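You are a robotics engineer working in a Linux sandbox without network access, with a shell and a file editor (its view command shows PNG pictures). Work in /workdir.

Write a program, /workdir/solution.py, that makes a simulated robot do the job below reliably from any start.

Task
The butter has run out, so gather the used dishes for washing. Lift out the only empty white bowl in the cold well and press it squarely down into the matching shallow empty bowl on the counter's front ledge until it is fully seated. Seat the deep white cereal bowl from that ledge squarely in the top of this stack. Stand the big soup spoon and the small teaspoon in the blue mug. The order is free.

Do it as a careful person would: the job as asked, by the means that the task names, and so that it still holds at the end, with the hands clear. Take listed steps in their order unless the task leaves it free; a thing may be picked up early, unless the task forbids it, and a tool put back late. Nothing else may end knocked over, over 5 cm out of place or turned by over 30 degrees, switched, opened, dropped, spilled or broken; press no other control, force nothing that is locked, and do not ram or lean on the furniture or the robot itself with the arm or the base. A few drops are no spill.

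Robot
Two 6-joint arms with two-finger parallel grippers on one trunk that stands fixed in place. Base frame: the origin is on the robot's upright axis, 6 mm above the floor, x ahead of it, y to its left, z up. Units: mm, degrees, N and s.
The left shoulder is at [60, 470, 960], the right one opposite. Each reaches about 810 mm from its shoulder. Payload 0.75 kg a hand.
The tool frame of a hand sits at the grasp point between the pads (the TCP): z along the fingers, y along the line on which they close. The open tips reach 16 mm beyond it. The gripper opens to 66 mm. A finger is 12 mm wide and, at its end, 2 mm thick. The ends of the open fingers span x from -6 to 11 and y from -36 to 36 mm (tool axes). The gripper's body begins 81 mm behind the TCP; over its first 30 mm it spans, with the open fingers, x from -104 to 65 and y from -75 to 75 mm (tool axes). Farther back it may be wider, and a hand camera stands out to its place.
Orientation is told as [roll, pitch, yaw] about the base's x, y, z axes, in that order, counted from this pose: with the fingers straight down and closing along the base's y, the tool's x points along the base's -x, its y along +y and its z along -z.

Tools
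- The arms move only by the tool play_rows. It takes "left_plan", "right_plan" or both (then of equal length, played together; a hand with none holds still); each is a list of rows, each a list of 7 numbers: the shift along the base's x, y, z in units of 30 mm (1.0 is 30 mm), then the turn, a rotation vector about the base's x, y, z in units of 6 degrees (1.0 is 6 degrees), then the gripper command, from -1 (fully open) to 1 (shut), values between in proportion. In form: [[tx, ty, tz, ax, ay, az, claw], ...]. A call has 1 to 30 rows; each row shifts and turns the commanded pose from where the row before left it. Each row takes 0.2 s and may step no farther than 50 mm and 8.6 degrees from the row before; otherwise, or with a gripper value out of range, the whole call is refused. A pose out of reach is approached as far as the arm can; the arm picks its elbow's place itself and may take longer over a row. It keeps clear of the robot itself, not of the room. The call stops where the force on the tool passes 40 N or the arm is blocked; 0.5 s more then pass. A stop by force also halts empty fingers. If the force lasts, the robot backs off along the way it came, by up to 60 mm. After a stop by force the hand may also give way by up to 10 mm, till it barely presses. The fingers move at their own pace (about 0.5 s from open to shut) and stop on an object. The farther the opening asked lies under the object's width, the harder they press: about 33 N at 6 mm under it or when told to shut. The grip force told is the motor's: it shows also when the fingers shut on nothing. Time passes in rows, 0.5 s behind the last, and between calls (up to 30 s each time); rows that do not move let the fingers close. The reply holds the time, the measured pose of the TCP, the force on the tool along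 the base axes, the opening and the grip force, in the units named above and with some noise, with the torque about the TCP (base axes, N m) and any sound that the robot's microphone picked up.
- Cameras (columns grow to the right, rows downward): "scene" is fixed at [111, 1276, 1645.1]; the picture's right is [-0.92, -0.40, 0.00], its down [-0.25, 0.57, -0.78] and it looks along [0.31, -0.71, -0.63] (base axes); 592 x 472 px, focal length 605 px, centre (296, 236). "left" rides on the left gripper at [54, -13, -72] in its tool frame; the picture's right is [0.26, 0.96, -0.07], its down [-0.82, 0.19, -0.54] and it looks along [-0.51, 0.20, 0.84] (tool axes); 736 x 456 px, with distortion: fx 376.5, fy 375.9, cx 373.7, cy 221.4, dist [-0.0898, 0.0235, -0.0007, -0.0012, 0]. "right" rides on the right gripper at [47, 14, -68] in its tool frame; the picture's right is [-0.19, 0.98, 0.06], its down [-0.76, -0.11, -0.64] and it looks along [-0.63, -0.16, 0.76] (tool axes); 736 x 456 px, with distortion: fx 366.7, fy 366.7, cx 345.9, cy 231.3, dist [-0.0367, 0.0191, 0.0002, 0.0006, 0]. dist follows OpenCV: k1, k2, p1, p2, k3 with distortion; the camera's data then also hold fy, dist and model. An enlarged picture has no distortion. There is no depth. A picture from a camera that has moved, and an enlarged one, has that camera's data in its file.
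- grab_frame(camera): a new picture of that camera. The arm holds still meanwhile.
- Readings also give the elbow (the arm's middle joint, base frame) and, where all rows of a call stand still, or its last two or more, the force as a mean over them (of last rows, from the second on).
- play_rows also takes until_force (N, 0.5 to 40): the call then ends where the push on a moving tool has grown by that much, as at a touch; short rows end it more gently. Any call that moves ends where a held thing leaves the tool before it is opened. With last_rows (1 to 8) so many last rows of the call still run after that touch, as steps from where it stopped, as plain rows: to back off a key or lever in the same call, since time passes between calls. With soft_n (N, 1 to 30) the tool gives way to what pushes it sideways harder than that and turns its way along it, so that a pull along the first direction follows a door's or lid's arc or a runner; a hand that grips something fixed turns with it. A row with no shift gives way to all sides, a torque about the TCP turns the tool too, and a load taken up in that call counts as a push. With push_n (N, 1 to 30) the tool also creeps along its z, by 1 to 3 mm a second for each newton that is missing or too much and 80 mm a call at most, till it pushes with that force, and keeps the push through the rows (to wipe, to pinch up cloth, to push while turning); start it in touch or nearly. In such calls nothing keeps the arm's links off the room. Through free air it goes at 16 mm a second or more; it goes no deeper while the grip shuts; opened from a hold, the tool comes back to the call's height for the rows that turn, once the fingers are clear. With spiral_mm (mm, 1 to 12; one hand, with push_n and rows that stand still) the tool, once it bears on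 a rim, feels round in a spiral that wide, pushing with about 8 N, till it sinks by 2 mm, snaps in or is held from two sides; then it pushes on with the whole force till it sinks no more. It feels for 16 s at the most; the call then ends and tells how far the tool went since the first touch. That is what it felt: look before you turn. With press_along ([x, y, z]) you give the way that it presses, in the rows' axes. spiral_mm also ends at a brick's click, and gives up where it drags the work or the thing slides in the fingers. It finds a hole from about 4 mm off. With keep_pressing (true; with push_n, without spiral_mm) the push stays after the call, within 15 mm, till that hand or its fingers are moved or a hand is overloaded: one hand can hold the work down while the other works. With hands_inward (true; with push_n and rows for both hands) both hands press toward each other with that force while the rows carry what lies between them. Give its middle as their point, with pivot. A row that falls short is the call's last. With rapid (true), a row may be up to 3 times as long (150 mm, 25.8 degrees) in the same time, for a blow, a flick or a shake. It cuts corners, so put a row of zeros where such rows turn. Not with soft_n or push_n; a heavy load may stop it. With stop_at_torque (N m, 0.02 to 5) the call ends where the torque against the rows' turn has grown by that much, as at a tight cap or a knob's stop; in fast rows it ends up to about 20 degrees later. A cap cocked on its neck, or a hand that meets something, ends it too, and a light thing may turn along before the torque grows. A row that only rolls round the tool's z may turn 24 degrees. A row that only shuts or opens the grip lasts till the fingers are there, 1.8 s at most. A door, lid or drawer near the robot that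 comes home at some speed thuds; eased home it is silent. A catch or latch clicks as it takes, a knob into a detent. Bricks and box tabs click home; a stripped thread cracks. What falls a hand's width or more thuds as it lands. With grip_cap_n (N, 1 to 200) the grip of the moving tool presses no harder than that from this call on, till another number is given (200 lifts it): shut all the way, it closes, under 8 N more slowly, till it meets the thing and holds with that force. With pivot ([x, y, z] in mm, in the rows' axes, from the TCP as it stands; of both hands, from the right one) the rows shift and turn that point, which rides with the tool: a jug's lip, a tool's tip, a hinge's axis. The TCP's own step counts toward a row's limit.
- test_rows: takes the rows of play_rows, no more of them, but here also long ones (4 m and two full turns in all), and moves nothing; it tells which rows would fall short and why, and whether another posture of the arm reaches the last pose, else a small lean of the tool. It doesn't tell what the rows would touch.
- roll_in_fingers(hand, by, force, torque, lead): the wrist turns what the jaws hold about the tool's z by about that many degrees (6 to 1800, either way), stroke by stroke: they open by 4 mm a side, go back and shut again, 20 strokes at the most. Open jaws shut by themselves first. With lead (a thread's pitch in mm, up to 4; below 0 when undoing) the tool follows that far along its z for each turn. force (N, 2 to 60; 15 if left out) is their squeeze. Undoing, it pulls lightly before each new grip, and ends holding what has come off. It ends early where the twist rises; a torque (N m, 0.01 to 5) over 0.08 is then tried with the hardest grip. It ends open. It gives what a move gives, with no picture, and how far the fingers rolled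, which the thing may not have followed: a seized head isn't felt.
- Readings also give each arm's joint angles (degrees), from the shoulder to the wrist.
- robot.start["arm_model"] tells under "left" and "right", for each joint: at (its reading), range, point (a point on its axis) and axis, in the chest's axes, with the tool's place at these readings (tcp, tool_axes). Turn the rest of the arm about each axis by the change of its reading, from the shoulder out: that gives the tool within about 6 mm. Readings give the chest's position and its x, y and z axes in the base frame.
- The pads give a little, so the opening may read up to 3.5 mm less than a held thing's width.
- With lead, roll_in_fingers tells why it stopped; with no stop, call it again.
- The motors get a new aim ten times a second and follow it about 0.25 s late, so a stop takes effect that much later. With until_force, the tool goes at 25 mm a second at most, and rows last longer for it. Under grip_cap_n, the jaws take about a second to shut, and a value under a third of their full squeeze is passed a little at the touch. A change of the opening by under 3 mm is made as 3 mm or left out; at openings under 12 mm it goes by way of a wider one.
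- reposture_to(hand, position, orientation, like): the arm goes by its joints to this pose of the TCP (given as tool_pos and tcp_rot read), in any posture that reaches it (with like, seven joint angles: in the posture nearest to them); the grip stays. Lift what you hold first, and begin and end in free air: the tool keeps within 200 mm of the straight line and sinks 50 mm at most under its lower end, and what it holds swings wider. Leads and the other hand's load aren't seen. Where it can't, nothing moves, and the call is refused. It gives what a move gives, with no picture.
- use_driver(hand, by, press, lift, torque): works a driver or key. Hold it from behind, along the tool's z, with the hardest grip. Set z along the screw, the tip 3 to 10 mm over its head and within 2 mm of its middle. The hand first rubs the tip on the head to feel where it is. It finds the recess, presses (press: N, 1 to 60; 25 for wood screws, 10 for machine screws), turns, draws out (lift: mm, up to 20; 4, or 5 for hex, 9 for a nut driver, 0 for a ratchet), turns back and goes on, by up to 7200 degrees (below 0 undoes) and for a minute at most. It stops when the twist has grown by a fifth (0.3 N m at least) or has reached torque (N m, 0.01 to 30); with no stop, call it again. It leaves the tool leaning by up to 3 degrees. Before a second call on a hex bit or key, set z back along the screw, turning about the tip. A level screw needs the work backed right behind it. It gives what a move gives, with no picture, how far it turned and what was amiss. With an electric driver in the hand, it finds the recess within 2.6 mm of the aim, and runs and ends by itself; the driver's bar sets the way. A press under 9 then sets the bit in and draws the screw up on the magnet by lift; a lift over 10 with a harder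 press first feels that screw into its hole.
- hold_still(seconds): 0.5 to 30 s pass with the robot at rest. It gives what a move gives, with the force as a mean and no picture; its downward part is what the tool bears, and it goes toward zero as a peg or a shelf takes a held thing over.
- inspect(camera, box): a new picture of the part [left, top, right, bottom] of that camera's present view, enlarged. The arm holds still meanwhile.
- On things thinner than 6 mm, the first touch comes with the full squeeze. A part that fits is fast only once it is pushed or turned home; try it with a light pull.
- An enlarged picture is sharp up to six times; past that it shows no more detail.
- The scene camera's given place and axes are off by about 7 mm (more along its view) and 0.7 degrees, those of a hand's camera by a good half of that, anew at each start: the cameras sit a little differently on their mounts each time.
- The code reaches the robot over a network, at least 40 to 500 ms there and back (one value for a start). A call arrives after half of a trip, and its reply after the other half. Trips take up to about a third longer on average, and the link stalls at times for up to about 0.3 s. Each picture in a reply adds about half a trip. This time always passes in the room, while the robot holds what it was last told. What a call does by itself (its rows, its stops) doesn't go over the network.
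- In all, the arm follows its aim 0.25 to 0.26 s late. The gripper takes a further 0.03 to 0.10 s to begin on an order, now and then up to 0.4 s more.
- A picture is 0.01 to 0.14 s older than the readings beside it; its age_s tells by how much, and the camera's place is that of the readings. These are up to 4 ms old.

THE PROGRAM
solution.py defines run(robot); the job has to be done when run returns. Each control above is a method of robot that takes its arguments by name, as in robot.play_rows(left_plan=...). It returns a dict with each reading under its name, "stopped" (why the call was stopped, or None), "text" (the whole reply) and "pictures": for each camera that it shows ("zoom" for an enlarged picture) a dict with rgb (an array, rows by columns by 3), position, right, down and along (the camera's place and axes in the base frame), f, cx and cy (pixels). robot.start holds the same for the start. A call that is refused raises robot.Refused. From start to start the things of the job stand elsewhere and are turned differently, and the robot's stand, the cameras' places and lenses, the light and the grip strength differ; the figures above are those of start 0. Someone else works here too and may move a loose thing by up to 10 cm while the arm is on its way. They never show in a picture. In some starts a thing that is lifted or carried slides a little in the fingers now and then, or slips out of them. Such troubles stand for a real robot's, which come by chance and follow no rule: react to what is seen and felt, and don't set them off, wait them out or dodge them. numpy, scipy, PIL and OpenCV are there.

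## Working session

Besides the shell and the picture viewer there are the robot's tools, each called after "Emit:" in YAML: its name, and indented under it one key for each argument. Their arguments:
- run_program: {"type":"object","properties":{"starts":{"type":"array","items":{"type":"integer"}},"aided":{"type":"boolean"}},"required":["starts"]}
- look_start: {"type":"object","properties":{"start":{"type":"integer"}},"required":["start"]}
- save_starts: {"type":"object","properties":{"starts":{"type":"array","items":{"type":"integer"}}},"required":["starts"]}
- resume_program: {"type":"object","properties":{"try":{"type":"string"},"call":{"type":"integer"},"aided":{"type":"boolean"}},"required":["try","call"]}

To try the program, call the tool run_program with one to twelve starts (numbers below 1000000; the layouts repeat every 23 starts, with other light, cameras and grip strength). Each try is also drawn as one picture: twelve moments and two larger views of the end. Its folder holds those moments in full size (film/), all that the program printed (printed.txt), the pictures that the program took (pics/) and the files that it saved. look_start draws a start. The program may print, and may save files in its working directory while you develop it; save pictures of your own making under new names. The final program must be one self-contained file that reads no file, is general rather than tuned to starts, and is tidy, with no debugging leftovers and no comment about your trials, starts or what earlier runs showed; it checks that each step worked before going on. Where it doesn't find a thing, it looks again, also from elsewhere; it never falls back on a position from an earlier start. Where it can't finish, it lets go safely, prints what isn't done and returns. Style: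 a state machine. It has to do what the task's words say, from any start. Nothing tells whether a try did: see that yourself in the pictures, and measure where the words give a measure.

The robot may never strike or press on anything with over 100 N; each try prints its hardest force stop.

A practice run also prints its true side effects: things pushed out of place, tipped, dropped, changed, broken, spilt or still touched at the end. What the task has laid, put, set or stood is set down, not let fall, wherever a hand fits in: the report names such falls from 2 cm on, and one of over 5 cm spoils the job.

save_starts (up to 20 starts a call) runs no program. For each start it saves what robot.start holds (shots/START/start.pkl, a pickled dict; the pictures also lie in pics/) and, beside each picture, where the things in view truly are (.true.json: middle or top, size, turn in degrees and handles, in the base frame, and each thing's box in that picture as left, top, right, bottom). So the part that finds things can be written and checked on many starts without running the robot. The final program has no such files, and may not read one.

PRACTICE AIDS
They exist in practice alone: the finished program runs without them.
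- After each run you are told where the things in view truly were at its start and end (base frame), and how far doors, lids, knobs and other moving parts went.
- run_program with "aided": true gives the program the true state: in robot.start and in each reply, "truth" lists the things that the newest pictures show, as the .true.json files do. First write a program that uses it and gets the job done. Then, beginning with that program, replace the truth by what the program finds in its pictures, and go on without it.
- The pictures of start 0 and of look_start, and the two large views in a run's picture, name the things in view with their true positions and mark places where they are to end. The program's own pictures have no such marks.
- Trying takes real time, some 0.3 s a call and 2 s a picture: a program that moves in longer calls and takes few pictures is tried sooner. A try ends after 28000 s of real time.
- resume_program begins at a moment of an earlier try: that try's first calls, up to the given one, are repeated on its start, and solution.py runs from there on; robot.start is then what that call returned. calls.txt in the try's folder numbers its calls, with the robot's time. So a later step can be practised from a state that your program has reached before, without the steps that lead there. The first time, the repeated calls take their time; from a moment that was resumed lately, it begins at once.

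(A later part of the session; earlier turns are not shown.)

```bash
cd /workdir && cat src/h_plans.py
```

```text
# ------------------------------------------------------------------ choosing grasps

RIM_GAP, HANDLE_GAP = 40.0, 34.0
HANDLE_SHARE = 0.29  # where a spoon is pinched, as a share of its length from the handle's end
MUG_DEPTH, MUG_BORE = 88.0, 35.0
OVER_MUG = MUG_DEPTH + 22

# `pose` is the tool's; `held` is the thing's pose in the tool frame once the fingers have squared it up.
Grasp = namedtuple("Grasp", "score clearance pose held")


def rim_pinch(dish, flip, azimuth, steeper, pitch, skew):
    """The tool's pose to pinch a bowl's wall, and how it then holds the bowl.

    The pads are `steeper` than the wall and `skew` to the rim, and the fingers are pitched in their plane.
    """
    out, around = heading(azimuth), heading(azimuth + 90)
    wall = turn(around * dish.shape.slant)
    closing = flip * wall @ out
    fingers = turn(closing * pitch) @ wall @ -UP
    square = np.column_stack([np.cross(closing, fingers), closing, fingers])
    R = turn(wall @ UP * skew) @ turn(-around * steeper) @ square
    lip = out * (dish.shape.radius - 2)
    past = dish.shape.bite / np.cos(np.radians(pitch)) ** 0.5 - TIP
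    return dish.pose.times(Pose(lip + R[:, 2] * past, R)), Pose(lip + fingers * past, square).inverse()


def bowl_grasp(arm, dish):
    """The best way for this arm to pinch a bowl: clear of things, and as square to the wall as can be."""
    obstacles = arm.obstacles(arm.side)

    def rated(flip, angles):
        pose, held = rim_pinch(dish, flip, *angles)
        slack = arm.slack(pose)
        if slack < 0.5:
            return Grasp(-1000 - arm.distance_to(pose.apply([0, 0, -200])), -1000, pose, held)
        clearance = arm.clearance([pose, arm.raised(pose, 50)], obstacles, RIM_GAP, [dish.name, "food"]).min()
        score = 30 * np.tanh(clearance / 16) + min(clearance, 0) + min(slack, 12) / 4
        return Grasp(score - np.abs(angles) @ [0, 0.25, 0.1, 0.2], clearance, pose, held)

    seeds = [(flip, np.array(angles, float)) for flip, *angles in itertools.product(
        (1, -1), range(0, 360, 15), (0, 25), range(-45, 46, 15), (0,))]
    seeds.sort(key=lambda seed: -rated(*seed).score)
    chance, results = np.random.default_rng(0), []
    for flip, angles in seeds[:5]:
        best = rated(flip, angles)
        for spread in np.geomspace(9, 1, 220):
            tried = np.clip(angles + chance.normal(0, spread, 4), [-720, -10, -50, -25], [720, 45, 50, 25])
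            grasp = rated(flip, tried)
            if grasp.score > best.score:
                best, angles = grasp, tried
        results.append(best)
    return max(results, key=lambda grasp: grasp.score)


def handiest(room, arm, held, places, dish, above, least=3.0):
    """Of these poses for a held thing in a dish, the best to come down to from `above` higher, with its score.

    It is the better, the less the arm hides the dish from the scene camera.
    """
    obstacles, sight, best = room.obstacles(arm.side), {"sight": room.sight_line(dish.rim)}, (-np.inf, None)
    touching = [dish.name, "counter", *(spoon.name for spoon in room.spoons if spoon.in_mug and dish is room.mug)]
    for place in places:
        pose = place.times(held.inverse())
        way = [pose.shifted(UP * by) for by in (0, above / 2, above)]
        slack = arm.slack(*way)
        clearance = arm.clearance(way, obstacles, 20, touching).min() if slack > least else 0
        if clearance > 4:
            score = (min(clearance, 30) + min(slack, 25) - np.abs(arm.joints_at(pose) - arm.told_joints).max() / 15
                     + min(arm.clearance(way[1:], sight, 20, sight).min() - 45, 0) / 4)
            best = max(best, (score, place), key=lambda entry: entry[0])
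    return best


def placing_pose(room, arm, held, places, dish, above):
    place = handiest(room, arm, held, places, dish, above)[1]
    if not place:
        raise Setback(f"the {arm.side} arm has no room at the {dish.name}")
    return place


def all_round(point):
    return [Pose(point, turn([0, 0, yaw])) for yaw in range(0, 360, 10)]


def handle_pinch(shape, flip, pitch, roll, share):
    """The tool's pose in a lying spoon's frame: tips on the counter, fingers pitched towards the head."""
    fingers, closing = turn([roll, 0, 0]) @ turn([0, -pitch, 0]) @ -UP, turn([roll, 0, 0]) @ [0, flip, 0]
    R = np.column_stack([np.cross(closing, fingers), closing, fingers])
    heel = [FINGER[0, 2] if flip * pitch > 0 else FINGER[0, 1], 0, TIP]
    return Pose(np.array([(share - 0.5) * shape.length, 0, 0]) - R @ heel, R)


def standing_poses(shape, mug, aside=ZERO, gap=6.0, ways=AROUND[::4]):
    """Poses of a spoon on the mug's floor, `aside` from its middle, with its back `gap` from the rim."""
    poses = []
    for way in ways:
        lean = np.degrees(np.arctan2(MUG_BORE - gap - aside @ way - shape.tip[2], MUG_DEPTH))
        R = turn([0, 0, bearing(-way)]) @ turn([0, 90 - lean, 0])
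        poses.append(Pose(mug.rim - UP * MUG_DEPTH + aside - R @ shape.tip, R))
    return poses


def showing_poses(room, arm, tool):
    """Two poses near this one in which the scene camera sees a hanging spoon from beside the hand."""
    sight, inward = unit(level(tool.p - room.scene.pose.p)), -heading(arm.bearing_to(tool.p))
    across, obstacles, rated = unit(inward - sight * (inward @ sight)), room.obstacles(arm.side), [(-1, [tool, tool])]
    for yaw, back in itertools.product(range(-90, 91, 10), (0, 50, 100)):
        pose = swung(tool, tool.p, UP * yaw).shifted(inward * back)
        poses = [pose.shifted(55 * across), pose]
        slack = arm.slack(*poses)
        if slack > 5 and arm.clearance(poses, obstacles).min() > 20:
            side_on = min(abs(pose.R[:, 1] @ sight), 0.85)
            rated.append((side_on - abs(yaw) / 300 - back / 1000 + min(slack, 20) / 150, poses))
    return top_rated(rated)


def clear_of_rim(tool, mug):
    """The tool's pose, raised if its fingers would come down on the mug's rim."""
    points = tool.apply(finger_sections(20, 60).reshape(-1, 3)) - mug.rim
    over_wall = np.abs(norm(level(points)) - (MUG.radius + MUG_BORE) / 2) < 6
    return tool.shifted(UP * np.max(3 - points[over_wall, 2], initial=0))


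def standing_pinches(room, arm, shape):
    """The pinches with which an arm can stand a spoon in the mug, each with its merit."""
    pinches = []
    for flip, pitch in itertools.product((1, -1), (34, 28, 20, 10, 1)):
        pinch = handle_pinch(shape, flip, pitch, 0, HANDLE_SHARE - 0.04 * (pitch < 15))
        score, place = handiest(room, arm, pinch.inverse(), standing_poses(shape, room.mug), room.mug, OVER_MUG, 13)
        if place:
            pinches.append((pinch, score / 2 - abs(pitch - 26) / 3))
    return pinches


def shifting_pinches(shape):
    """The pinches that are good enough to lay a spoon elsewhere, each with its merit."""
    return [(handle_pinch(shape, flip, pitch, roll, share), -abs(roll) / 2 - abs(pitch) / 8 - 20 * abs(share - 0.45))
            for flip, pitch, roll, share in itertools.product(
                (1, -1), range(-39, 42, 10), (0, -10, 10, -20, 20, -32, 32), (0.55, 0.42, 0.3, 0.12))
            if HANDLE_GAP / 2 * np.sin(np.radians(abs(roll))) < shape.handle_point(share * shape.length)[2] - 1]


def spoon_grasp(arm, pose, pinches, obstacles, least):
    """The best of these pinches for a spoon lying in this pose that keeps `least` from things, or None."""
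    grasps = []
    for pinch, merit in pinches:
        tool = pose.times(pinch)
        slack = arm.slack(tool)
        if slack > 4:
            clearance = arm.clearance([tool, arm.raised(tool, 45)], obstacles, HANDLE_GAP, ["counter"]).min()
            if clearance > least:
                score = merit + 25 * np.tanh(clearance / 15) + min(slack, 12)
                grasps.append(Grasp(score, clearance, tool, pinch.inverse()))
    return max(grasps, key=lambda grasp: grasp.score, default=None)


def free_spots(room, spoon):
    """Yields poses in which a spoon would lie clear of all else on the ledge, the nearest first."""
    things = [thing for name, thing in room.things().items() if name != spoon.name]
    spots = [Pose(point, turn([0, 0, yaw]) @ spoon.pose.R) for yaw in range(-150, 181, 30)
             for point in plane_grid(room.on_counter(room.mug.rim), 320, 40).reshape(-1, 3)]
    for spot in sorted(spots, key=lambda s: norm(s.p - spoon.pose.p) + angle_between(s.R[:, 0], spoon.pose.R[:, 0])):
        outline = spot.apply(spoon.shape.outline[::4])
        depth = -room.counter.beyond_edge(outline)
        if (30 < depth.min() and depth.max() < room.counter.LEDGE_DEPTH - 30
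                and all(thing.distance(outline).min() > 30 for thing in things)):
            yield spot


def spoon_plan(room, spoon, present=None):
    """Which arm takes a spoon and how, and where it lays it if it can't go to the mug at once."""
    arms = list(room.arms.values())
    obstacles = {name: thing for name, thing in room.obstacles().items() if name != spoon.name}
    pinches = {arm: standing_pinches(room, arm, spoon.shape) for arm in arms}

    def ranked(grasps):
        return sorted(((arm, grasp) for arm, grasp in zip(arms, grasps) if grasp),
                      key=lambda pair: -pair[1].score - 12 * (pair[0] in room.calibrated) - 60 * (pair[0] is present))

    for arm, grasp in ranked(spoon_grasp(arm, spoon.pose, pinches[arm], obstacles, 12) for arm in arms):
        return arm, grasp, None
    rough = shifting_pinches(spoon.shape)
    for arm, grasp in ranked(spoon_grasp(arm, spoon.pose, rough, obstacles, 2) for arm in arms):
        for spot in free_spots(room, spoon):
            if (spoon_grasp(arm, spot, [(grasp.held.inverse(), 0)], obstacles, 15)
                    and any(all(spoon_grasp(taker, spot.shifted(off), pinches[taker], obstacles, 15)
                                for off in 15 * AROUND[::30]) for taker in {arm, *room.calibrated})):
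                return arm, grasp, spot
    raise Setback(f"the {spoon.name} can't be taken where it lies")
```

```bash
cd /workdir && cat dev/lib.py; ls dev; cat src/f_arm.py
```

```text
import glob
src=''.join(open(f).read() for f in sorted(glob.glob('/workdir/src/[a-y]_*.py')))
open('/workdir/dev/_sol.py','w').write(src)
from _sol import *
from util import *
from mont import mont
np.set_printoptions(precision=2,suppress=True,linewidth=200)
def rim_of(T,n):
    t=T[n]; f=np.array([*t['centre'][:2],t['foot_top_z'][1]])
    if n=='mug': f[:2]-=18.4*np.array([np.cos(np.radians(t['yaw'])),np.sin(np.radians(t['yaw']))])
    return f
def draw(im,pic,P,col=(0,255,0)):
    for u in pic.project(P).reshape(-1,2):
        x,y=np.rint(np.clip(u,-9,9999)).astype(int)
        if 0<=x<im.shape[1] and 0<=y<im.shape[0]: im[y,x]=col
def bright(pic,g=.6): return (255*(pic.rgb/255)**g).astype(np.uint8)
def scatter(x,y,title='',w=270,h=200):
    im=np.full((h,w,3),255,np.uint8); x=np.array(x); y=np.array(y)
    X=lambda v:int(10+(w-20)*(v-x.min())/(np.ptp(x)+1e-9)); Y=lambda v:int(h-10-(h-34)*(v-y.min())/(np.ptp(y)+1e-9))
    cv2.line(im,(X(0),0),(X(0),h),(200,200,200)); cv2.line(im,(0,Y(0)),(w,Y(0)),(200,200,200)); cv2.rectangle(im,(0,0),(w-1,h-1),(0,0,0))
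    col=cv2.applyColorMap(np.linspace(0,255,len(x)).astype(np.uint8)[None],cv2.COLORMAP_JET)[0][:,::-1]
    for a,b,c in zip(x,y,col): cv2.circle(im,(X(a),Y(b)),2,tuple(int(v*.8) for v in c),-1)
    cv2.putText(im,f'{title} x{x.min():.2f}..{x.max():.2f} y{y.min():.2f}..{y.max():.2f}',(3,12),0,.38,(0,0,0)); return im
def kept(f):
    k=pickle.load(open(f,'rb')); d=k['pic']; p=Picture.__new__(Picture); p.__dict__=d
    p.pose=Pose(*d['pose']); p.told=Pose(*d['told']); p.tool=d['tool'] and Pose(*d['tool']); p.rgb=d['rgb'].astype(np.float32); p.tone=np.sqrt(p.rgb+4); p.soft=blur(p.tone,.7); p.free=d['free'].astype(np.float32)
    return p,k
def shade(p,g=.6):
    im=bright(p,g); im[p.free<.5,0]//=2; return im
def thick(im,pic,P,col=(0,255,0),r=1):
    for u in pic.project(P).reshape(-1,2): cv2.circle(im,np.rint(np.clip(u,-9,9999)).astype(int).tolist(),r,col,-1)
SH={'teaspoon':TEASPOON,'soup spoon':SOUP_SPOON}
_sol.py
brief.sh
cal_all.pkl
cams.py
core0.py
ed.py
exp1.py
exp2.py
exp_base.py
fake.py
fit0.py
fit1.py
fit2.py
lg.sh
lib.py
lint.py
mont.py
rows.pkl
show.py
slid.py
slid2.py
slid3.py
slidpairs.pkl
spoon_cands
summ.py
summ2.py
t1.py
t10.py
t11.py
t12.py
t13.py
t14.py
t15.py
t16.py
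t17.py
t18.py
t19.py
t2.py
t20.py
t21.py
t22.py
t23.py
t3.py
t30.py
t31.py
t32.py
t33.py
t34.py
t35.py
t36.py
t37.py
t4.py
t40.py
t41.py
t42.py
t43.py
t44.pkl
t44.py
t5.py
t6.py
t7.py
t8.py
t9.py
util.py
views.pkl
views2.pkl
z_dev_009.py
z_grasp1.py
# ------------------------------------------------------------------ one arm

FULL_GAP = 66.0
TIP = 16.0
NO_LOAD = np.zeros((0, 3))


class Setback(Exception):
    """A step did not work out. If a thing has gone missing, `place` is where it was last."""

    def __init__(self, why, place=None):
        super().__init__(why)
        self.place = place


def balls(xs, ys, zs, radius):
    return [[*point, radius] for point in itertools.product(xs, ys, zs)]


def placed(some_balls, pose):
    return np.column_stack([pose.apply(some_balls[:, :3]), some_balls[:, 3]])


# Balls (x, y, z, radius) that fill the gripper without its fingers: rail, plate, motor and bracket.
GRIPPER = np.array(balls([-6, 6], np.linspace(-65, 65, 9), [-87], 13) + balls([-25, 25], [-15, 15], [-95], 9)
                   + balls([-28, -3], [0], [-114], 21) + balls([-58], [0], [-122], 16)
                   + balls([-97], [-10, 10], [-112], 17) + balls([-78], [-10, 10], [-120], 16))
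# The same for the link behind it, which does not roll with the tool.
WRIST = np.array(balls([0], [-14, 14], [-150, -175, -200], 20) + balls([-24], [0], [-150], 21))


class Arm:
    """Moves one arm between true poses. `obstacles(side)` gives what is in its way, by name."""

    def __init__(self, robot, side, survey, obstacles):
        self.robot, self.side, self.survey, self.obstacles = robot, side, survey, obstacles
        self.kinematics = survey.kinematics[side]
        self.opening = FULL_GAP
        self.lead = np.zeros(6)  # which way each motor is pulling against its friction, from -1 to 1
        self.load = NO_LOAD  # points all over what the fingers hold, in the tool frame
        self.read(robot.start)
        lens = Picture(robot.start["pictures"][side], side, self.told, self.told_joints, FULL_GAP)
        self.mount = self.told.inverse().times(lens.told)
        self.gripper = np.vstack([GRIPPER, [*self.mount.apply([0, 0, -9]), 13]])

    def read(self, reply):
        turned = Rotation.from_euler("xyz", reply[f"{self.side}_tcp_rot"], degrees=True).as_matrix()
        self.told = Pose(np.array(reply[f"{self.side}_tool_pos"], float), turned @ FINGERS_DOWN)
        self.told_joints = self.kinematics.joints(reply[f"{self.side}_joint angles"])
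        self.force = np.array(reply[f"{self.side}_force"], float)
        self.gap = reply[f"{self.side}_finger_gap"]

    @property
    def pose(self):
        return self.survey.correction(self.side, self.told_joints).times(self.told)

    @property
    def lowest(self):
        """The height of the lowest point of the fingertips and their load."""
        return self.pose.apply([UP * TIP, *self.load])[:, 2].min()

    def joints_at(self, pose):
        """The joint readings at which the tool truly has this pose."""
        errors = self.survey.value
        return self.kinematics.inverse(pose.shifted(-errors[self.side, "shoulder"])) - errors[self.side, "joints"]

    def pose_at(self, joints):
        return self.survey.correction(self.side, joints).times(self.kinematics.forward(joints))

    def slack(self, *poses):
        return min(self.kinematics.slack(self.joints_at(pose)) for pose in poses)

    def bearing_to(self, point):
        return bearing(point - self.kinematics.shoulder)

    def distance_to(self, point):
        return norm(level(point - self.kinematics.shoulder))

    def body(self, pose):
        """Balls that fill the gripper, the wrist and the forearm."""
        _, elbow, wrist = self.kinematics.chain(self.kinematics.inverse(pose))
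        hinge = unit(np.cross(wrist - elbow, pose.R[:, 2]))
        frame = Pose(pose.p, np.column_stack([np.cross(hinge, pose.R[:, 2]), hinge, pose.R[:, 2]]))
        forearm = np.column_stack([np.linspace(elbow, wrist, 13)[:-1], np.full(12, 27)])
        return np.vstack([placed(self.gripper, pose), placed(WRIST, frame), forearm])

    def clearance(self, poses, obstacles, gap=None, touching=()):
        """Least distance to the obstacles, for each pose. Fingers and load may meet those in `touching`."""
        fingers = finger_sections(self.gap if gap is None else gap, 7).reshape(-1, 3)
        held = np.pad(np.vstack([fingers, self.load]), ((0, 0), (0, 1)))
        parts = np.array([np.vstack([placed(held, pose), self.body(pose)]) for pose in poses])
        least = np.full(len(poses), np.inf)
        for name, thing in obstacles.items():
            gaps = thing.distance(parts[..., :3]) - parts[..., 3]
            least = np.minimum(least, gaps[:, len(held) if name in touching else 0:].min(1))
        return least

    def aim(self, joints):
        """The pose to command so that the soft joints come to rest at these readings."""
        reach = self.distance_to(self.kinematics.chain(joints)[2]) / 600
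        sag = np.array([0, 2.0 * reach - 0.3, 0.3, 0, 0, 0])
        friction = np.array([0.12, 0.4 + 0.6 * reach, 0.3, 0.2, 0.2, 0.2])
        return self.kinematics.forward(joints + self.lead * friction - sag)

    def send(self, steps, **options):
        """Plays rows of shifts and turns. Returns why it stopped, or None."""
        rows = [[*map(float, np.divide(step, [30, 30, 30, 6, 6, 6])), 1 - 2 * self.opening / FULL_GAP]
                for step in steps]
        for first in range(0, len(rows), 30):
            reply = self.robot.play_rows(**{f"{self.side}_plan": rows[first:first + 30]}, **options)
            self.read(reply)
            if reply["stopped"]:
                self.lead = np.array([0, 1, 1, 0, 0, 0])
            if len(self.load) and self.gap < 0.8:
                lost, self.load = self.pose.apply(self.load), NO_LOAD
                raise Setback(f"the {self.side} hand has lost its hold", lost[lost[:, 2].argmin()])
            if reply["stopped"]:
                return reply["stopped"]
        return None

    def play(self, poses, rest=0, **options):
        """Goes through these poses, then stands for `rest` rows. Returns why it stopped, or None."""
        steps, joints = [], self.kinematics.inverse(self.told)
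        before = self.aim(joints)
        for wanted in map(self.joints_at, poses):
            self.lead = np.clip(self.lead + (wanted - joints) / 0.3, -1, 1)
            pose = self.aim(wanted)
            shift, spin = pose.p - before.p, turn_vector(pose.R @ before.R.T)
            count = int(max(norm(shift) / 45, norm(spin) / 8, abs(wanted[2] - joints[2]) / 7)) + 1
            steps += [np.append(shift, spin) / count] * count
            joints, before = wanted, pose
        return self.send(steps + [np.zeros(6)] * rest, **options)

    def grip(self, opening):
        self.opening = opening
        self.play([], rest=3)

    def line(self, goal, step):
        """Goes straight to a pose, by `step` a row. Returns why it stopped, or None."""
        start = self.pose
        count = int(max(norm(goal.p - start.p), 4 * norm(turn_vector(goal.R @ start.R.T))) / step) + 1
        return self.play([start.towards(goal, (k + 1) / count) for k in range(count)])

    def lower(self, goal, heights):
        """Comes down over a pose in stages. If something holds the tool up, it eases off and returns False."""
        for height in heights:
            pushed = 0
            for _ in range(2):
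                stopped = self.line(self.raised(goal, height), 20)
                short = self.pose.p[2] - goal.p[2] - height
                if short < 0.1 * height + 5:
                    break
                pushed = 0 if stopped else pushed + short
            else:
                self.send([[0, 0, pushed / 4, 0, 0, 0]] * 4)
                return False
        return True

    def ease_down(self, height):
        """Sinks to a height in steps too short to overshoot it, unless something bears the tool before."""
        for _ in range(int(self.pose.p[2] - height + 25) // 2):
            if self.pose.p[2] > height + 1:
                self.send([[0, 0, -2, 0, 0, 0]])

    def press(self, force, seconds):
        """Creeps straight down until the tool bears on something with that force."""
        return self.play([], rest=round(seconds / 0.2), push_n=force, press_along=[0, 0, -1])

    def lift(self, heights):
        """Rises in stages. Returns how far it got."""
        start = self.pose
        for height in heights:
            for _ in range(4):
                if not self.line(self.raised(start, height), 12):
                    break
        return self.pose.p[2] - start.p[2]

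    def let_go(self, wider, back, up=0):
        """Opens the fingers a little and draws them back along themselves."""
        self.load = NO_LOAD
        self.grip(min(self.gap + wider, FULL_GAP))
        self.line(self.pose.shifted(UP * up - self.pose.R[:, 2] * back), 6)

    def set_down(self, goal):
        """Lowers the load from right over a pose until something bears it, and lets go."""
        self.lower(goal, [*np.arange(25, self.pose.p[2] - goal.p[2] - 10, 30)[::-1], 12, 6])
        self.press(3, 1.6)
        self.let_go(16, 40)

    def route(self, goal, margin):
        """Poses on the lowest way to goal that keeps `margin` from things, or None."""
        start, obstacles = self.pose, self.obstacles(self.side)
        first, last = self.joints_at(start), self.joints_at(goal)
        count = int(max(np.abs(last - first).max() / 6, norm(goal.p - start.p) / 22)) + 2
        shares = np.linspace(0, 1, count)
        swing = [self.pose_at(first + share * (last - first)) for share in shares]
        straight = [Pose(start.p + share * (goal.p - start.p), pose.R) for share, pose in zip(shares, swing)]
        at_ends = np.minimum(self.clearance([start, goal], obstacles) - 5, margin)
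        for lift, way in itertools.product((0, 20, 45, 75, 110, 160, 220), (straight, swing)):
            ramp = np.arange(0, lift, 20)
            poses = ([self.raised(start, by) for by in ramp] + [self.raised(pose, lift) for pose in way]
                     + [self.raised(goal, by) for by in ramp[::-1]])
            joints = np.array([self.joints_at(pose) for pose in poses])
            gained = 3 * (len(ramp) + np.arange(count))
            across = np.clip(np.minimum(at_ends[0] + gained, at_ends[1] + gained[::-1]), 5, margin)
            wanted = np.concatenate([np.full(len(ramp), at_ends[0]), across, np.full(len(ramp), at_ends[1])])
            if (self.slack(*poses) > min(self.slack(start, goal), 3) - 2
                    and np.abs(np.diff(joints, axis=0)).max() < 25
                    and (self.clearance(poses, obstacles) >= wanted).all()):
                return poses[1:]
        return None

    def raised(self, pose, by):
        """A pose that much higher, with the fingers tipped outward if the arm needs that to get there."""
        across, wanted = heading(self.bearing_to(pose.p) - 90), min(self.slack(pose), 3)
        for tip in range(0, 50, 2):
            higher = Pose(pose.p + UP * by, turn(across * tip) @ pose.R)
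            if self.slack(higher) >= wanted - 1e-6:
                break
        return higher

    def aside(self, sight):
        """A pose near the present one in which the arm and its load are out of a line of sight."""
        pose, obstacles = self.pose, self.obstacles(self.side)
        inward = -heading(self.bearing_to(pose.p))
        poses = [swung(self.raised(pose.shifted(inward * back), up), self.kinematics.shoulder, UP * swing)
                 for back, up, swing in itertools.product((0, 60, 120), (20, 70), range(-24, 25, 6))]
        poses = [p for p in poses if self.slack(p) > 3 and self.clearance([p], obstacles)[0] > 20]
        return max(poses + [pose], key=lambda p: min(self.clearance([p], {"": sight})[0], 110) - norm(p.p - pose.p) / 9)

    def view_of(self, target, distance, yaw=0.0, outward=10.0, leftward=0.0, margin=45.0):
        """The safe pose nearest to the one asked for that has target in the clear part of the picture."""
        obstacles, facing = self.obstacles(self.side), turn([0, 0, self.bearing_to(target)])
        above_fingers = FINGERS_DOWN @ self.mount.R @ [0, -0.25, 1]
        aim = turn(swing_between(above_fingers, -UP)) @ FINGERS_DOWN
        changes = np.array(list(itertools.product((0, -35, 35, 70, 120), (0, -25, 25, -50, 50, -90, 90),
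                                                  range(-30, 51, 10), (0, -15, 15))))
        for change in changes[np.argsort(norm(changes / [40, 25, 10, 15]))]:
            far, spin, out, left = change + [distance, yaw, outward, leftward]
            sight = facing @ turn([left, -out, 0])
            R = sight @ turn([0, 0, spin]) @ aim
            pose = Pose(target + sight[:, 2] * far - R @ self.mount.p, R)
            if self.slack(pose) > 7 and self.clearance([pose], obstacles)[0] > margin:
                return pose
        raise Setback(f"the {self.side} camera can't be brought over there")

    def travel(self, goal, margin=30.0):
        """Goes round things to a pose. The joints' friction alone can stop it, so it goes on while it gains."""
        stops = []
        while len(stops) < 12 and sum(norm(stop - self.pose.p) < 6 for stop in stops) < 3:
            poses = self.route(goal, margin) or self.route(goal, margin / 2)
            if not poses:
                raise Setback(f"no clear way for the {self.side} arm")
            if not self.play(poses, rest=1):
                return
            stops.append(self.pose.p)
        raise Setback(f"the {self.side} arm is stopped on its way")
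```

```bash
cd /workdir && cat src/g_room.py
```

```text
# ------------------------------------------------------------------ looking round

def well_edge(pictures, middle, inward):
    """The well's near edge, where the dark ledge ends: a point on it and the way across."""
    angle, distance = bearing(inward), 130.0
    shades = [np.log(blur(picture.rgb.mean(2), 1.0) + 10) for picture in pictures]
    for angles, distances, step in ((np.arange(-45, 46, 1.5), np.arange(-70, 100, 3.0), 5.0),
                                    (np.arange(-2, 2.1, 0.25), np.arange(-6, 6.1, 0.5), 1.2)):
        ways = heading(angle + angles)[:, None, None]
        feet = middle - ways * (distance + distances)[:, None, None]
        lines = feet + np.cross(UP, ways) * np.arange(-250, 251, 10.0)[:, None]
        score, count = 0, 1
        for picture, shade in zip(pictures, shades):
            before, beyond = lines - ways * step, lines + ways * step
            seen = picture.sees(before) & picture.sees(beyond) & (((feet - picture.pose.p) * ways).sum(-1) > 0)
            rise = np.clip(picture.sample(shade, beyond) - picture.sample(shade, before), -1.5, 1.5)
            score, count = score + (rise * seen).sum(2), count + seen.sum(2)
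        best = np.unravel_index(score.argmax(), score.shape)
        if score[best] < 0.3 * count[best] + 5:
            raise Setback("the well's edge is not seen")
        angle, distance = angle + angles[best[0]], distance + distances[best[1]]
    return middle - heading(angle) * distance, heading(angle)


def mug_handle(pictures, mug):
    """The way the mug's handle points: where it is blue beside the mug in all pictures."""
    bend = np.radians(np.arange(-60, 61, 20))[:, None, None]
    points = mug.rim + AROUND * (MUG.radius + 4 + 27 * np.cos(bend)) + UP * (29 * np.sin(bend) - 42)
    blue, count = 0, 3
    for picture in pictures:
        seen = picture.without([mug.hull]).sees(points)
        blue += (np.clip(blueness(picture.sample(blur(picture.rgb, 1.0), points)), -0.05, 0.15) * seen).sum(0)
        count += seen.sum(0)
    return AROUND[gaussian_filter1d(blue / count, 2, mode="wrap").argmax()]


class Room:
    """Takes the pictures and keeps track of where things are."""

    def __init__(self, robot):
        self.robot = robot
        self.survey = Survey({side: Kinematics(robot.start, side) for side in SIDES})
        self.arms = {side: Arm(robot, side, self.survey, self.obstacles) for side in SIDES}
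        self.scene = Picture(robot.start["pictures"]["scene"], "scene")
        self.base = Dish(self.survey, "shallow bowl", SHALLOW)
        self.cereal = Dish(self.survey, "cereal bowl", DEEP)
        self.butter = Dish(self.survey, "butter bowl", SHALLOW, WELL_GUESS)
        self.mug = Dish(self.survey, "blue mug", MUG)
        self.dishes = [self.base, self.cereal, self.butter, self.mug]
        self.spoons = [Spoon("teaspoon", TEASPOON), Spoon("soup spoon", SOUP_SPOON)]
        self.stack = self.base
        self.counter, self.handle, self.others, self.calibrated = None, None, {}, []

    @property
    def known(self):
        return [dish for dish in self.dishes if dish.known]

    @property
    def on_ledge(self):
        return [dish for dish in self.known if dish.height > 0]

    def on_counter(self, point):
        return level(point) + UP * self.survey.counter

    def things(self):
        """The shapes of the loose things, by name."""
        things = {dish.name: Drum(dish.rim, dish.shape.radius) for dish in self.known}
        things.update({spoon.name: spoon.rod for spoon in self.spoons if spoon.pose})
        if self.mug.known and self.handle is not None:
            for down in (22, 45, 66):
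                root = self.mug.rim - UP * down + self.handle * (MUG.radius + 12)
                things["handle", down] = Rod(root, root + self.handle * 13, 15)
        return {**things, **self.others}

    def obstacles(self, side=None):
        """The things and the counter and, for the arm on one side, the other arm."""
        obstacles = {**self.things(), "counter": self.counter or Drum(self.on_counter(UP), 5000)}
        for other in self.arms.values():
            if side and other.side != side:
                _, elbow, wrist = other.kinematics.chain(other.told_joints)
                obstacles.update(arm=Rod(elbow, wrist, 50), hand=Rod(wrist, other.told.apply([0, 0, -80]), 120))
        return obstacles

    def shoot(self, camera, box=None):
        """A new picture, in which what the robot itself hides counts as not seen."""
        if box:
            data = self.robot.inspect(camera=camera, box=box)["pictures"]["zoom"]
        else:
            data = self.robot.grab_frame(camera=camera)["pictures"][camera]
        arm = self.arms.get(camera)
        picture = Picture(data, camera, arm.told, arm.told_joints, arm.gap) if arm else Picture(data, camera)
        picture.pose = self.survey.camera_pose(picture)
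        if camera == "scene":
            for arm in self.arms.values():
                picture.hide_balls(arm.body(arm.pose) + [0, 0, 0, 5])
                for finger in arm.pose.apply(finger_sections(arm.gap, 4)):
                    picture.hide(np.vstack(finger))
        return picture

    def zoom(self, point, half):
        """An enlarged picture of the scene camera's, `half` to each side of a point."""
        self.scene.pose = self.survey.camera_pose(self.scene)
        reach = np.minimum(half / self.scene.pixel_size(point) / self.scene.size[1], 0.49) * self.scene.size
        middle = np.clip(self.scene.project(point), reach, self.scene.size - reach)
        return self.shoot("scene", [int(v) for v in (*(middle - reach), *(middle + reach))])

    def look(self, arm, target, distance, *angles):
        if not len(arm.load):
            arm.opening = FULL_GAP
        arm.travel(arm.view_of(target, distance, *angles))
        return self.shoot(arm.side)

    def park(self, *arms):
        for arm in arms:
            rest = Pose(arm.kinematics.shoulder + [240, 0, 200], FINGERS_DOWN)
            if norm(arm.pose.p - rest.p) > 25:
                arm.travel(rest, 50)

    def use(self, arm):
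        """Makes an arm ready for work, with the other one out of its way."""
        self.park(*(other for other in self.arms.values() if other is not arm))
        if self.calibrated and arm not in self.calibrated:
            self.calibrate(arm)
        return arm

    def nearest_arm(self, *points):
        return min(self.arms.values(),
                   key=lambda arm: max(map(arm.distance_to, points)) - 150 * (arm in self.calibrated))

    def sweep(self, targets):
        """Yields a hand's picture of each of these places that can be viewed, and the place."""
        for target in targets:
            arm = self.nearest_arm(target)
            if arm.distance_to(target) < 850:
                yield self.look(self.use(arm), target, 330), target

    def is_free(self, rim, dish):
        """Whether no other dish is known to be where this one would have its rim."""
        share = 0.25 if dish.fallen else 0.8
        return all(norm(level(rim - other.rim)) > share * (dish.shape.radius + other.shape.radius)
                   or abs(rim[2] - other.rim[2]) > 90 for other in self.known if other is not dish)

    def spot_dishes(self, picture, centre, half, dishes):
        """Searches a picture for those of the dishes whose places aren't known."""
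        for dish in dishes:
            if dish.known:
                continue
            if self.stack.known and picture.camera == "scene":
                centre, half = self.stack.rim, 520
            at = self.on_counter(centre) + UP * dish.height
            if dish is self.mug:
                fits = filter(None, [mug_in(picture, at, half)])
            elif dish.height < 0:
                fits = [fit for score, fit in bowls_in(picture, [SHALLOW], at, half)
                        if score > 0.25 and is_empty(picture, SHALLOW, fit.pose)
                        and self.is_free(picture.onto(fit.pose.p, at[2] + 145), dish)]
            else:
                fits = [fit for score, fit in bowls_in(picture, [SHALLOW, DEEP], at, half) if score > 0.42]
            for fit in fits:
                if not dish.known and self.is_free(fit.pose.p, dish):
                    dish.put(fit.pose, dish.height, 2 if dish is self.mug else 15)
                    dish.note(picture, fit)
        self.survey.solve()
        return all(dish.known for dish in dishes)

    def seek_dishes(self, dishes):
        """Searches for dishes with the scene camera, and then with the hands' from place to place."""
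        ahead = np.array([500.0, 0, 0])
        if self.spot_dishes(self.shoot("scene"), ahead, 1000, dishes):
            return
        places = [self.on_counter(arm.kinematics.shoulder + heading(way) * far)
                  for arm in self.arms.values() for way in (-40, 0, 40) for far in (400, 600)]
        near = self.known[0].rim if self.known else ahead
        for picture, place in self.sweep(sorted(places, key=lambda place: norm(place - near))):
            if self.spot_dishes(picture, place, 350, dishes):
                return
        raise Setback("not found: " + ", ".join(dish.name for dish in dishes if not dish.known))

    def unhidden(self, dish, picture):
        """The picture without the parts in which the ledge or a nearer dish hides this one."""
        eye = picture.pose.p
        hulls = [other.hull for other in self.on_ledge if norm(other.rim - eye) < norm(dish.rim - eye)]
        return picture.without(hulls + (self.counter.tiles if self.counter and dish.height < 0 else []))

    def sight(self, dish, picture, reach, rise, least):
        """How a picture shows a dish that is within `reach` of its known place, or None."""
        picture, swing = self.unhidden(dish, picture), turn_vector(dish.pose.R)
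        if picture.sees(dish.pose.apply(AROUND * dish.shape.radius)).mean() < least - reach / 300:
            return None
        rise, tilt = (30, 5) if dish.fallen else (rise, 2)
        for score, pose in ring_candidates(picture, dish.shape, dish.rim, reach, rise, 3, swing):
            fit = fit_vessel(picture, dish.shape, pose, shift=(60, 60, rise), tilt=tilt)
            if not (fit and fit.seen > least and self.is_free(fit.pose.p, dish)
                    and abs(fit.pose.p[2] - dish.rim[2]) < 2 * rise + 10):
                continue
            if dish is self.mug and norm(pose.p - dish.rim) > 45 and wall_blueness(picture, pose.p) < 0.03:
                continue
            clarity = fit.support + score / fit.seen
            if dish.height > 0 and clarity > (0.95 if picture.apart(fit.pose.p, dish.rim) < 6 else 1.12):
                return fit
            if dish.height < 0 and clarity > 0.85 and is_empty(picture, dish.shape, fit.pose):
                return fit
        return None

    def observe(self, picture, dishes, reach=115.0, rise=10.0, least=0.4):
        """Learns from a picture where these dishes stand. Returns those that it shows."""
        fits = {dish: self.sight(dish, picture, reach, rise, least) for dish in dishes}
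        notes = {dish: dish.note(picture, fit) for dish, fit in fits.items() if fit}
        self.survey.solve()
        for dish, sighting in notes.items():
            dish.known = True
            if picture.apart(dish.rim, dish.rim - self.survey.difference(sighting)[:3]) > 5:
                self.survey.sightings = [s for s in self.survey.sightings if s is not sighting]
                dish.put(sighting.fit.pose, dish.height, 2)
                dish.note(picture, sighting.fit)
                self.survey.solve()
                if dish is self.mug and self.handle is not None:
                    self.handle = mug_handle([picture], dish)
        picture.pose = self.survey.camera_pose(picture)
        return list(notes)

    def locate(self, dish, arm):
        """Finds a dish afresh: about where it was, else wherever it is."""
        for view in ((300, 0, 10, 0), (330, 60, 10, 15), (300, -60, 20, -10)):
            if dish in self.observe(self.look(arm, dish.rim, *view), self.known):
                return
            if not self.observe(self.zoom(dish.rim, 220), [dish], 160):
                break
        self.park(arm)
        if not self.observe(self.zoom(dish.rim, 220), [dish], 160):
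            dish.known = False
            self.seek_dishes([dish])
            self.observe(self.look(arm, dish.rim, 300), self.known)

    def find_again(self, dish, arm):
        """Finds a dish that a laden arm hides, and brings the arm back if the dish is where it was."""
        pose, rim = arm.pose, dish.rim
        arm.travel(arm.aside(self.sight_line(rim)), 20)
        if not self.observe(self.zoom(rim, 220), [dish], 160):
            raise Setback(f"the {dish.name} is not seen")
        if norm(dish.rim - rim) < 15:
            arm.travel(pose, 20)

    def seek_fallen(self, bowl, lost):
        """Searches between a bowl's old place and where it was lost. Returns whether it lies outside the stack."""
        lost = self.on_counter(lost)
        self.park(*self.arms.values())
        middle = (lost + self.on_counter(bowl.rim)) / 2
        places = [bowl.rim + UP * 15, lost + UP * 75, middle - UP * 70, self.stack.rim + UP * 15]
        views = itertools.chain(((self.zoom(place, 240), place) for place in places), self.sweep(places))
        for picture, place in views:
            self.observe(picture, self.on_ledge, 45)
            for fit in fallen_bowls_in(picture, bowl.shape, place, 160):
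                rim = fit.pose.p
                if all(picture.apart(rim, dish.rim) > 35 for dish in self.known):
                    bowl.fallen = True
                    bowl.put(fit.pose, rim[2] - self.survey.counter, 20)
                    bowl.note(picture, fit)
                    self.observe(self.zoom(rim, 130), [bowl], 30)
                    return True
        return False

    def sight_line(self, point):
        return Rod(point, self.scene.pose.p, 0)

    def stands_still(self, dish, picture):
        """Whether a picture shows enough of a dish's outline just where it is known to be."""
        fit = fit_vessel(self.unhidden(dish, picture), dish.shape, dish.pose, 7, (3, 3, 2), 0.5)
        return bool(fit) and fit.support > 0.6 and norm(fit.pose.p - dish.rim) < 8

    def calibrate(self, arm):
        """Looks at the ledge from several sides, which shows the errors of the arm's readings."""
        dishes = sorted(self.on_ledge, key=lambda dish: abs(arm.distance_to(dish.rim) - 450))
        dishes = dishes[:1] + [dish for dish in dishes[1:] if arm.distance_to(dish.rim) < 750]
        pictures, sightings = [], 0
        for k, view in enumerate(((330, 0, 15, 0), (300, 65, 0, 20), (270, 110, 30, 0),
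                                  (280, -10, -5, -22), (270, -75, 25, -10), (250, 0, 35, 15))):
            with contextlib.suppress(Setback):
                pictures.append(self.look(arm, dishes[k % len(dishes)].rim, *view))
                sightings += len(self.observe(pictures[-1], self.on_ledge, 115, 30 if sightings < 4 else 10))
        if sightings < 3:
            raise Setback(f"the {arm.side} camera doesn't see the dishes")
        for picture in pictures:
            picture.pose = self.survey.camera_pose(picture)
        self.calibrated.append(arm)
        return pictures

    def tell_bowls_apart(self):
        """Of the two bowls on the ledge, the one with the higher rim is the cereal bowl."""
        if self.base.height > self.cereal.height:
            bowls, poses = (self.base, self.cereal), (self.cereal.pose, self.base.pose)
            self.survey.sightings = [s for s in self.survey.sightings if s.size not in [b.name for b in bowls]]
            for bowl, pose in zip(bowls, poses):
                bowl.put(pose, bowl.shape.height, 15)
            for bowl in bowls:
                self.observe(self.zoom(bowl.rim, 120), [bowl], 40, 25)
            return True
        return False

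    def map_out(self):
        """Finds the dishes, the well's edge and the mug's handle."""
        self.seek_dishes(self.dishes)
        for dish in self.dishes:
            self.observe(self.zoom(dish.rim, dish.shape.radius + 45), [dish], 60, 25)
        self.tell_bowls_apart()
        well = self.zoom(self.butter.rim, 240)
        pictures = self.calibrate(self.use(self.nearest_arm(self.butter.rim)))
        if self.tell_bowls_apart():
            for picture in pictures:
                self.observe(picture, [self.base, self.cereal])
        for dish in self.on_ledge:
            dish.expect(dish.pose, dish.shape.height, 0.7)
        self.survey.solve()
        for picture in (well, *pictures):
            picture.pose = self.survey.camera_pose(picture)
        self.counter = Counter(*well_edge([p.without([dish.hull for dish in self.on_ledge]) for p in pictures],
                                          self.on_counter(self.butter.rim),
                                          self.butter.rim - (self.base.rim + self.cereal.rim) / 2))
        self.handle = mug_handle(pictures, self.mug)
        self.spot_food(well)

    def spot_food(self, picture):
        """Notes the heaped bowls round the butter bowl, and the trays at its foot."""
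        rim = self.butter.rim
        self.others["food"] = Drum(rim - UP * 10, 1000)
        picture = self.unhidden(self.butter, picture).without([self.butter.hull])
        heaps = [(score, other.p) for score, other in ring_candidates(picture, SHALLOW, rim, 230, 2, 4)
                 if 1.9 < norm(other.p - rim) / SHALLOW.radius < 3.2 and self.counter.beyond_edge(other.p) > 50
                 and not is_empty(picture, SHALLOW, other)]
        for k, (score, other) in enumerate(heaps):
            if score > max(0.2, 0.8 * heaps[0][0]):
                self.others["heaped bowl", k] = Drum(other + UP * 35, SHALLOW.radius)

    def held_bowl(self, arm, shape, held):
        """How the scene camera shows a bowl to sit in a hand, or None; it also finds the stack again."""
        guess = arm.pose.times(held)
        picture = self.zoom((guess.p + self.stack.rim) / 2, 170)
        slides = np.outer([0, 10, 20], arm.pose.R[:, 2])
        fit = fit_tilted(picture, shape, guess, arm.pose.p, (4, 4, 3), 0.7, slides)
        hull = (fit.pose if fit else guess).apply(shape.skin * 1.05)
        seen = self.observe(picture.without([hull]), [self.stack], least=0.25)
        return (arm.pose.inverse().times(fit.pose) if fit else None), bool(seen)

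    def add_to_stack(self, bowl):
        bowl.shape, bowl.fallen = bowl.shape.nested_in(self.stack.shape), False
        bowl.put(self.stack.pose, bowl.shape.height, 2)
        self.stack.known, self.stack = False, bowl

    def top_of_stack(self, arm):
        """The pose of the stack's top bowl, from the far half of its rim, where no other rim is beside it."""
        bowl = self.stack
        self.park(arm)
        for view in (None, (300, 0, 40, 0), (300, 40, 25, 25)):
            picture = self.look(arm, bowl.rim, *view) if view else self.zoom(bowl.rim, 130)
            self.observe(picture, [bowl])
            near = bowl.shape.skin[bowl.shape.skin @ unit(level(picture.pose.p - bowl.rim)) > 10]
            fit = fit_tilted(picture.without([bowl.rim + 1.15 * near]), bowl.shape, bowl.pose, bowl.rim + UP * 25,
                             (10, 10, 3), 0.78)
            if fit and fit.seen > 0.4:
                return fit.pose
        self.locate(bowl, arm)
        raise Setback(f"it can't be seen how the {bowl.name} sits")

    def spot_spoons(self, picture, centre, half, spoons, least=0.42):
        """Searches a picture for these spoons lying on the counter. Returns those that it shows."""
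        others = [spoon for spoon in self.spoons if spoon.pose and spoon not in spoons]
        picture = picture.without([thing.hull for thing in self.on_ledge + others])
        rated = [(fit.quality - 0.05 * sum(norm(fit.pose.p - place) < 15 for place in spoon.missed_at), fit.pose, spoon)
                 for spoon in spoons
                 for fit in spoons_in(picture, spoon.shape, self.on_counter(centre), half, self.counter.bears)]
        found = []
        for quality, pose, spoon in sorted(rated, key=lambda entry: -entry[0]):
            if quality > 0.24 and spoon not in found and all(other.rod.distance(pose.p) > 5 for other in found):
                spoon.hunches.append((quality, pose))
                if quality > least:
                    spoon.pose, spoon.in_mug = pose, False
                    found.append(spoon)
        return found

    def seek_spoons(self, wanted, near=None):
        """Searches for a spoon round a place and then all along the ledge; notes the other one on the way."""
        counter = self.counter
        middle = self.on_counter(self.mug.rim - counter.inward * counter.beyond_edge(self.mug.rim))
        away = counter.along * np.sign((self.mug.rim - self.stack.rim) @ counter.along)
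        axes = np.array([away, -counter.inward * counter.LEDGE_DEPTH])
        first = [] if near is None else self.on_counter(near) + [(0, 0), (-90, 0.15), (90, -0.15)] @ axes
        zooms = ((self.zoom(place, 190), place) for place in middle + [(-20, 0.6), (220, 0.5)] @ axes)
        places = middle + [(280, 0.7), (60, 0.75), (-150, 0.75), (190, 0.3), (0, 0.2), (420, 0.4), (200, -0.2),
                           (-320, 0.7), (-250, 0.2), (-520, 0.5)] @ axes
        wanted.hunches = []
        for picture, place in itertools.chain(self.sweep(first), zooms, self.sweep(places)):
            self.observe(picture, self.on_ledge)
            missing = [spoon for spoon in self.spoons if not spoon.pose and spoon is not wanted]
            if wanted in self.spot_spoons(picture, place, 180, [wanted, *missing]):
                return True
        return False

    def locate_spoon(self, spoon, arm):
        """Finds a spoon afresh from close by, first with its length across the picture."""
        place = spoon.pose.p
        across = (bearing(spoon.pose.R[:, 0]) - arm.bearing_to(place)) % 180 - 90
        for view in ((280, 0.7 * across), (310, 0, 25)):
            picture = self.look(arm, place, *view)
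            self.observe(picture, self.on_ledge)
            if self.spot_spoons(picture, place, 25, [spoon], 0.35) or self.spot_spoons(picture, place, 130, [spoon]):
                return
        spoon.missed_at.append(place)
        spoon.pose = None
        raise Setback(f"the {spoon.name} is not where it was", place)

    def free_side_of_mug(self):
        """The way from the mug's middle that leads away from a spoon standing in it."""
        return sum((unit(level(spoon.pose.R[:, 2])) for spoon in self.spoons if spoon.in_mug), ZERO)

    def mug_picture(self):
        """The mug and what stands in it, with no arm and no arm's shadow near."""
        self.park(*self.arms.values())
        return self.zoom(self.mug.rim + UP * 10, 140)

    def sight_in_mug(self, spoon):
        """Whether a spoon's handle is seen to stick out of the mug; notes which way it leans."""
        picture = self.mug_picture()
        if not self.observe(picture, [self.mug]):
            return False
        poses = [standing_poses(spoon.shape, self.mug, -slid * way, gap, [way])[0]
                 for way in heading(bearing(-spoon.pose.R[:, 2]) + np.arange(-120, 121, 3.0))
                 for slid in range(-10, 31, 5) for gap in (-8, -2)]
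        pose = risen_handle(picture, spoon.backdrop, spoon.shape, poses)
        spoon.pose = pose or spoon.pose
        return bool(pose)

    def sight_handle(self, spoon, picture):
        """Corrects a spoon's place sideways from a close picture. Returns whether its handle is there."""
        fit = max((fit_spoon(picture, spoon.shape, spoon.pose.shifted(spoon.pose.R[:, 1] * aside))
                   for aside in (-10, -5, 0, 5, 10)), key=lambda fit: fit.handle)
        if fit.handle < 0.3:
            return False
        point = spoon.shape.handle_point(HANDLE_SHARE * spoon.shape.length)
        spoon.pose = spoon.pose.shifted(spoon.pose.R[:, 1] * spoon.pose.local(fit.pose.apply(point))[1])
        return True
```

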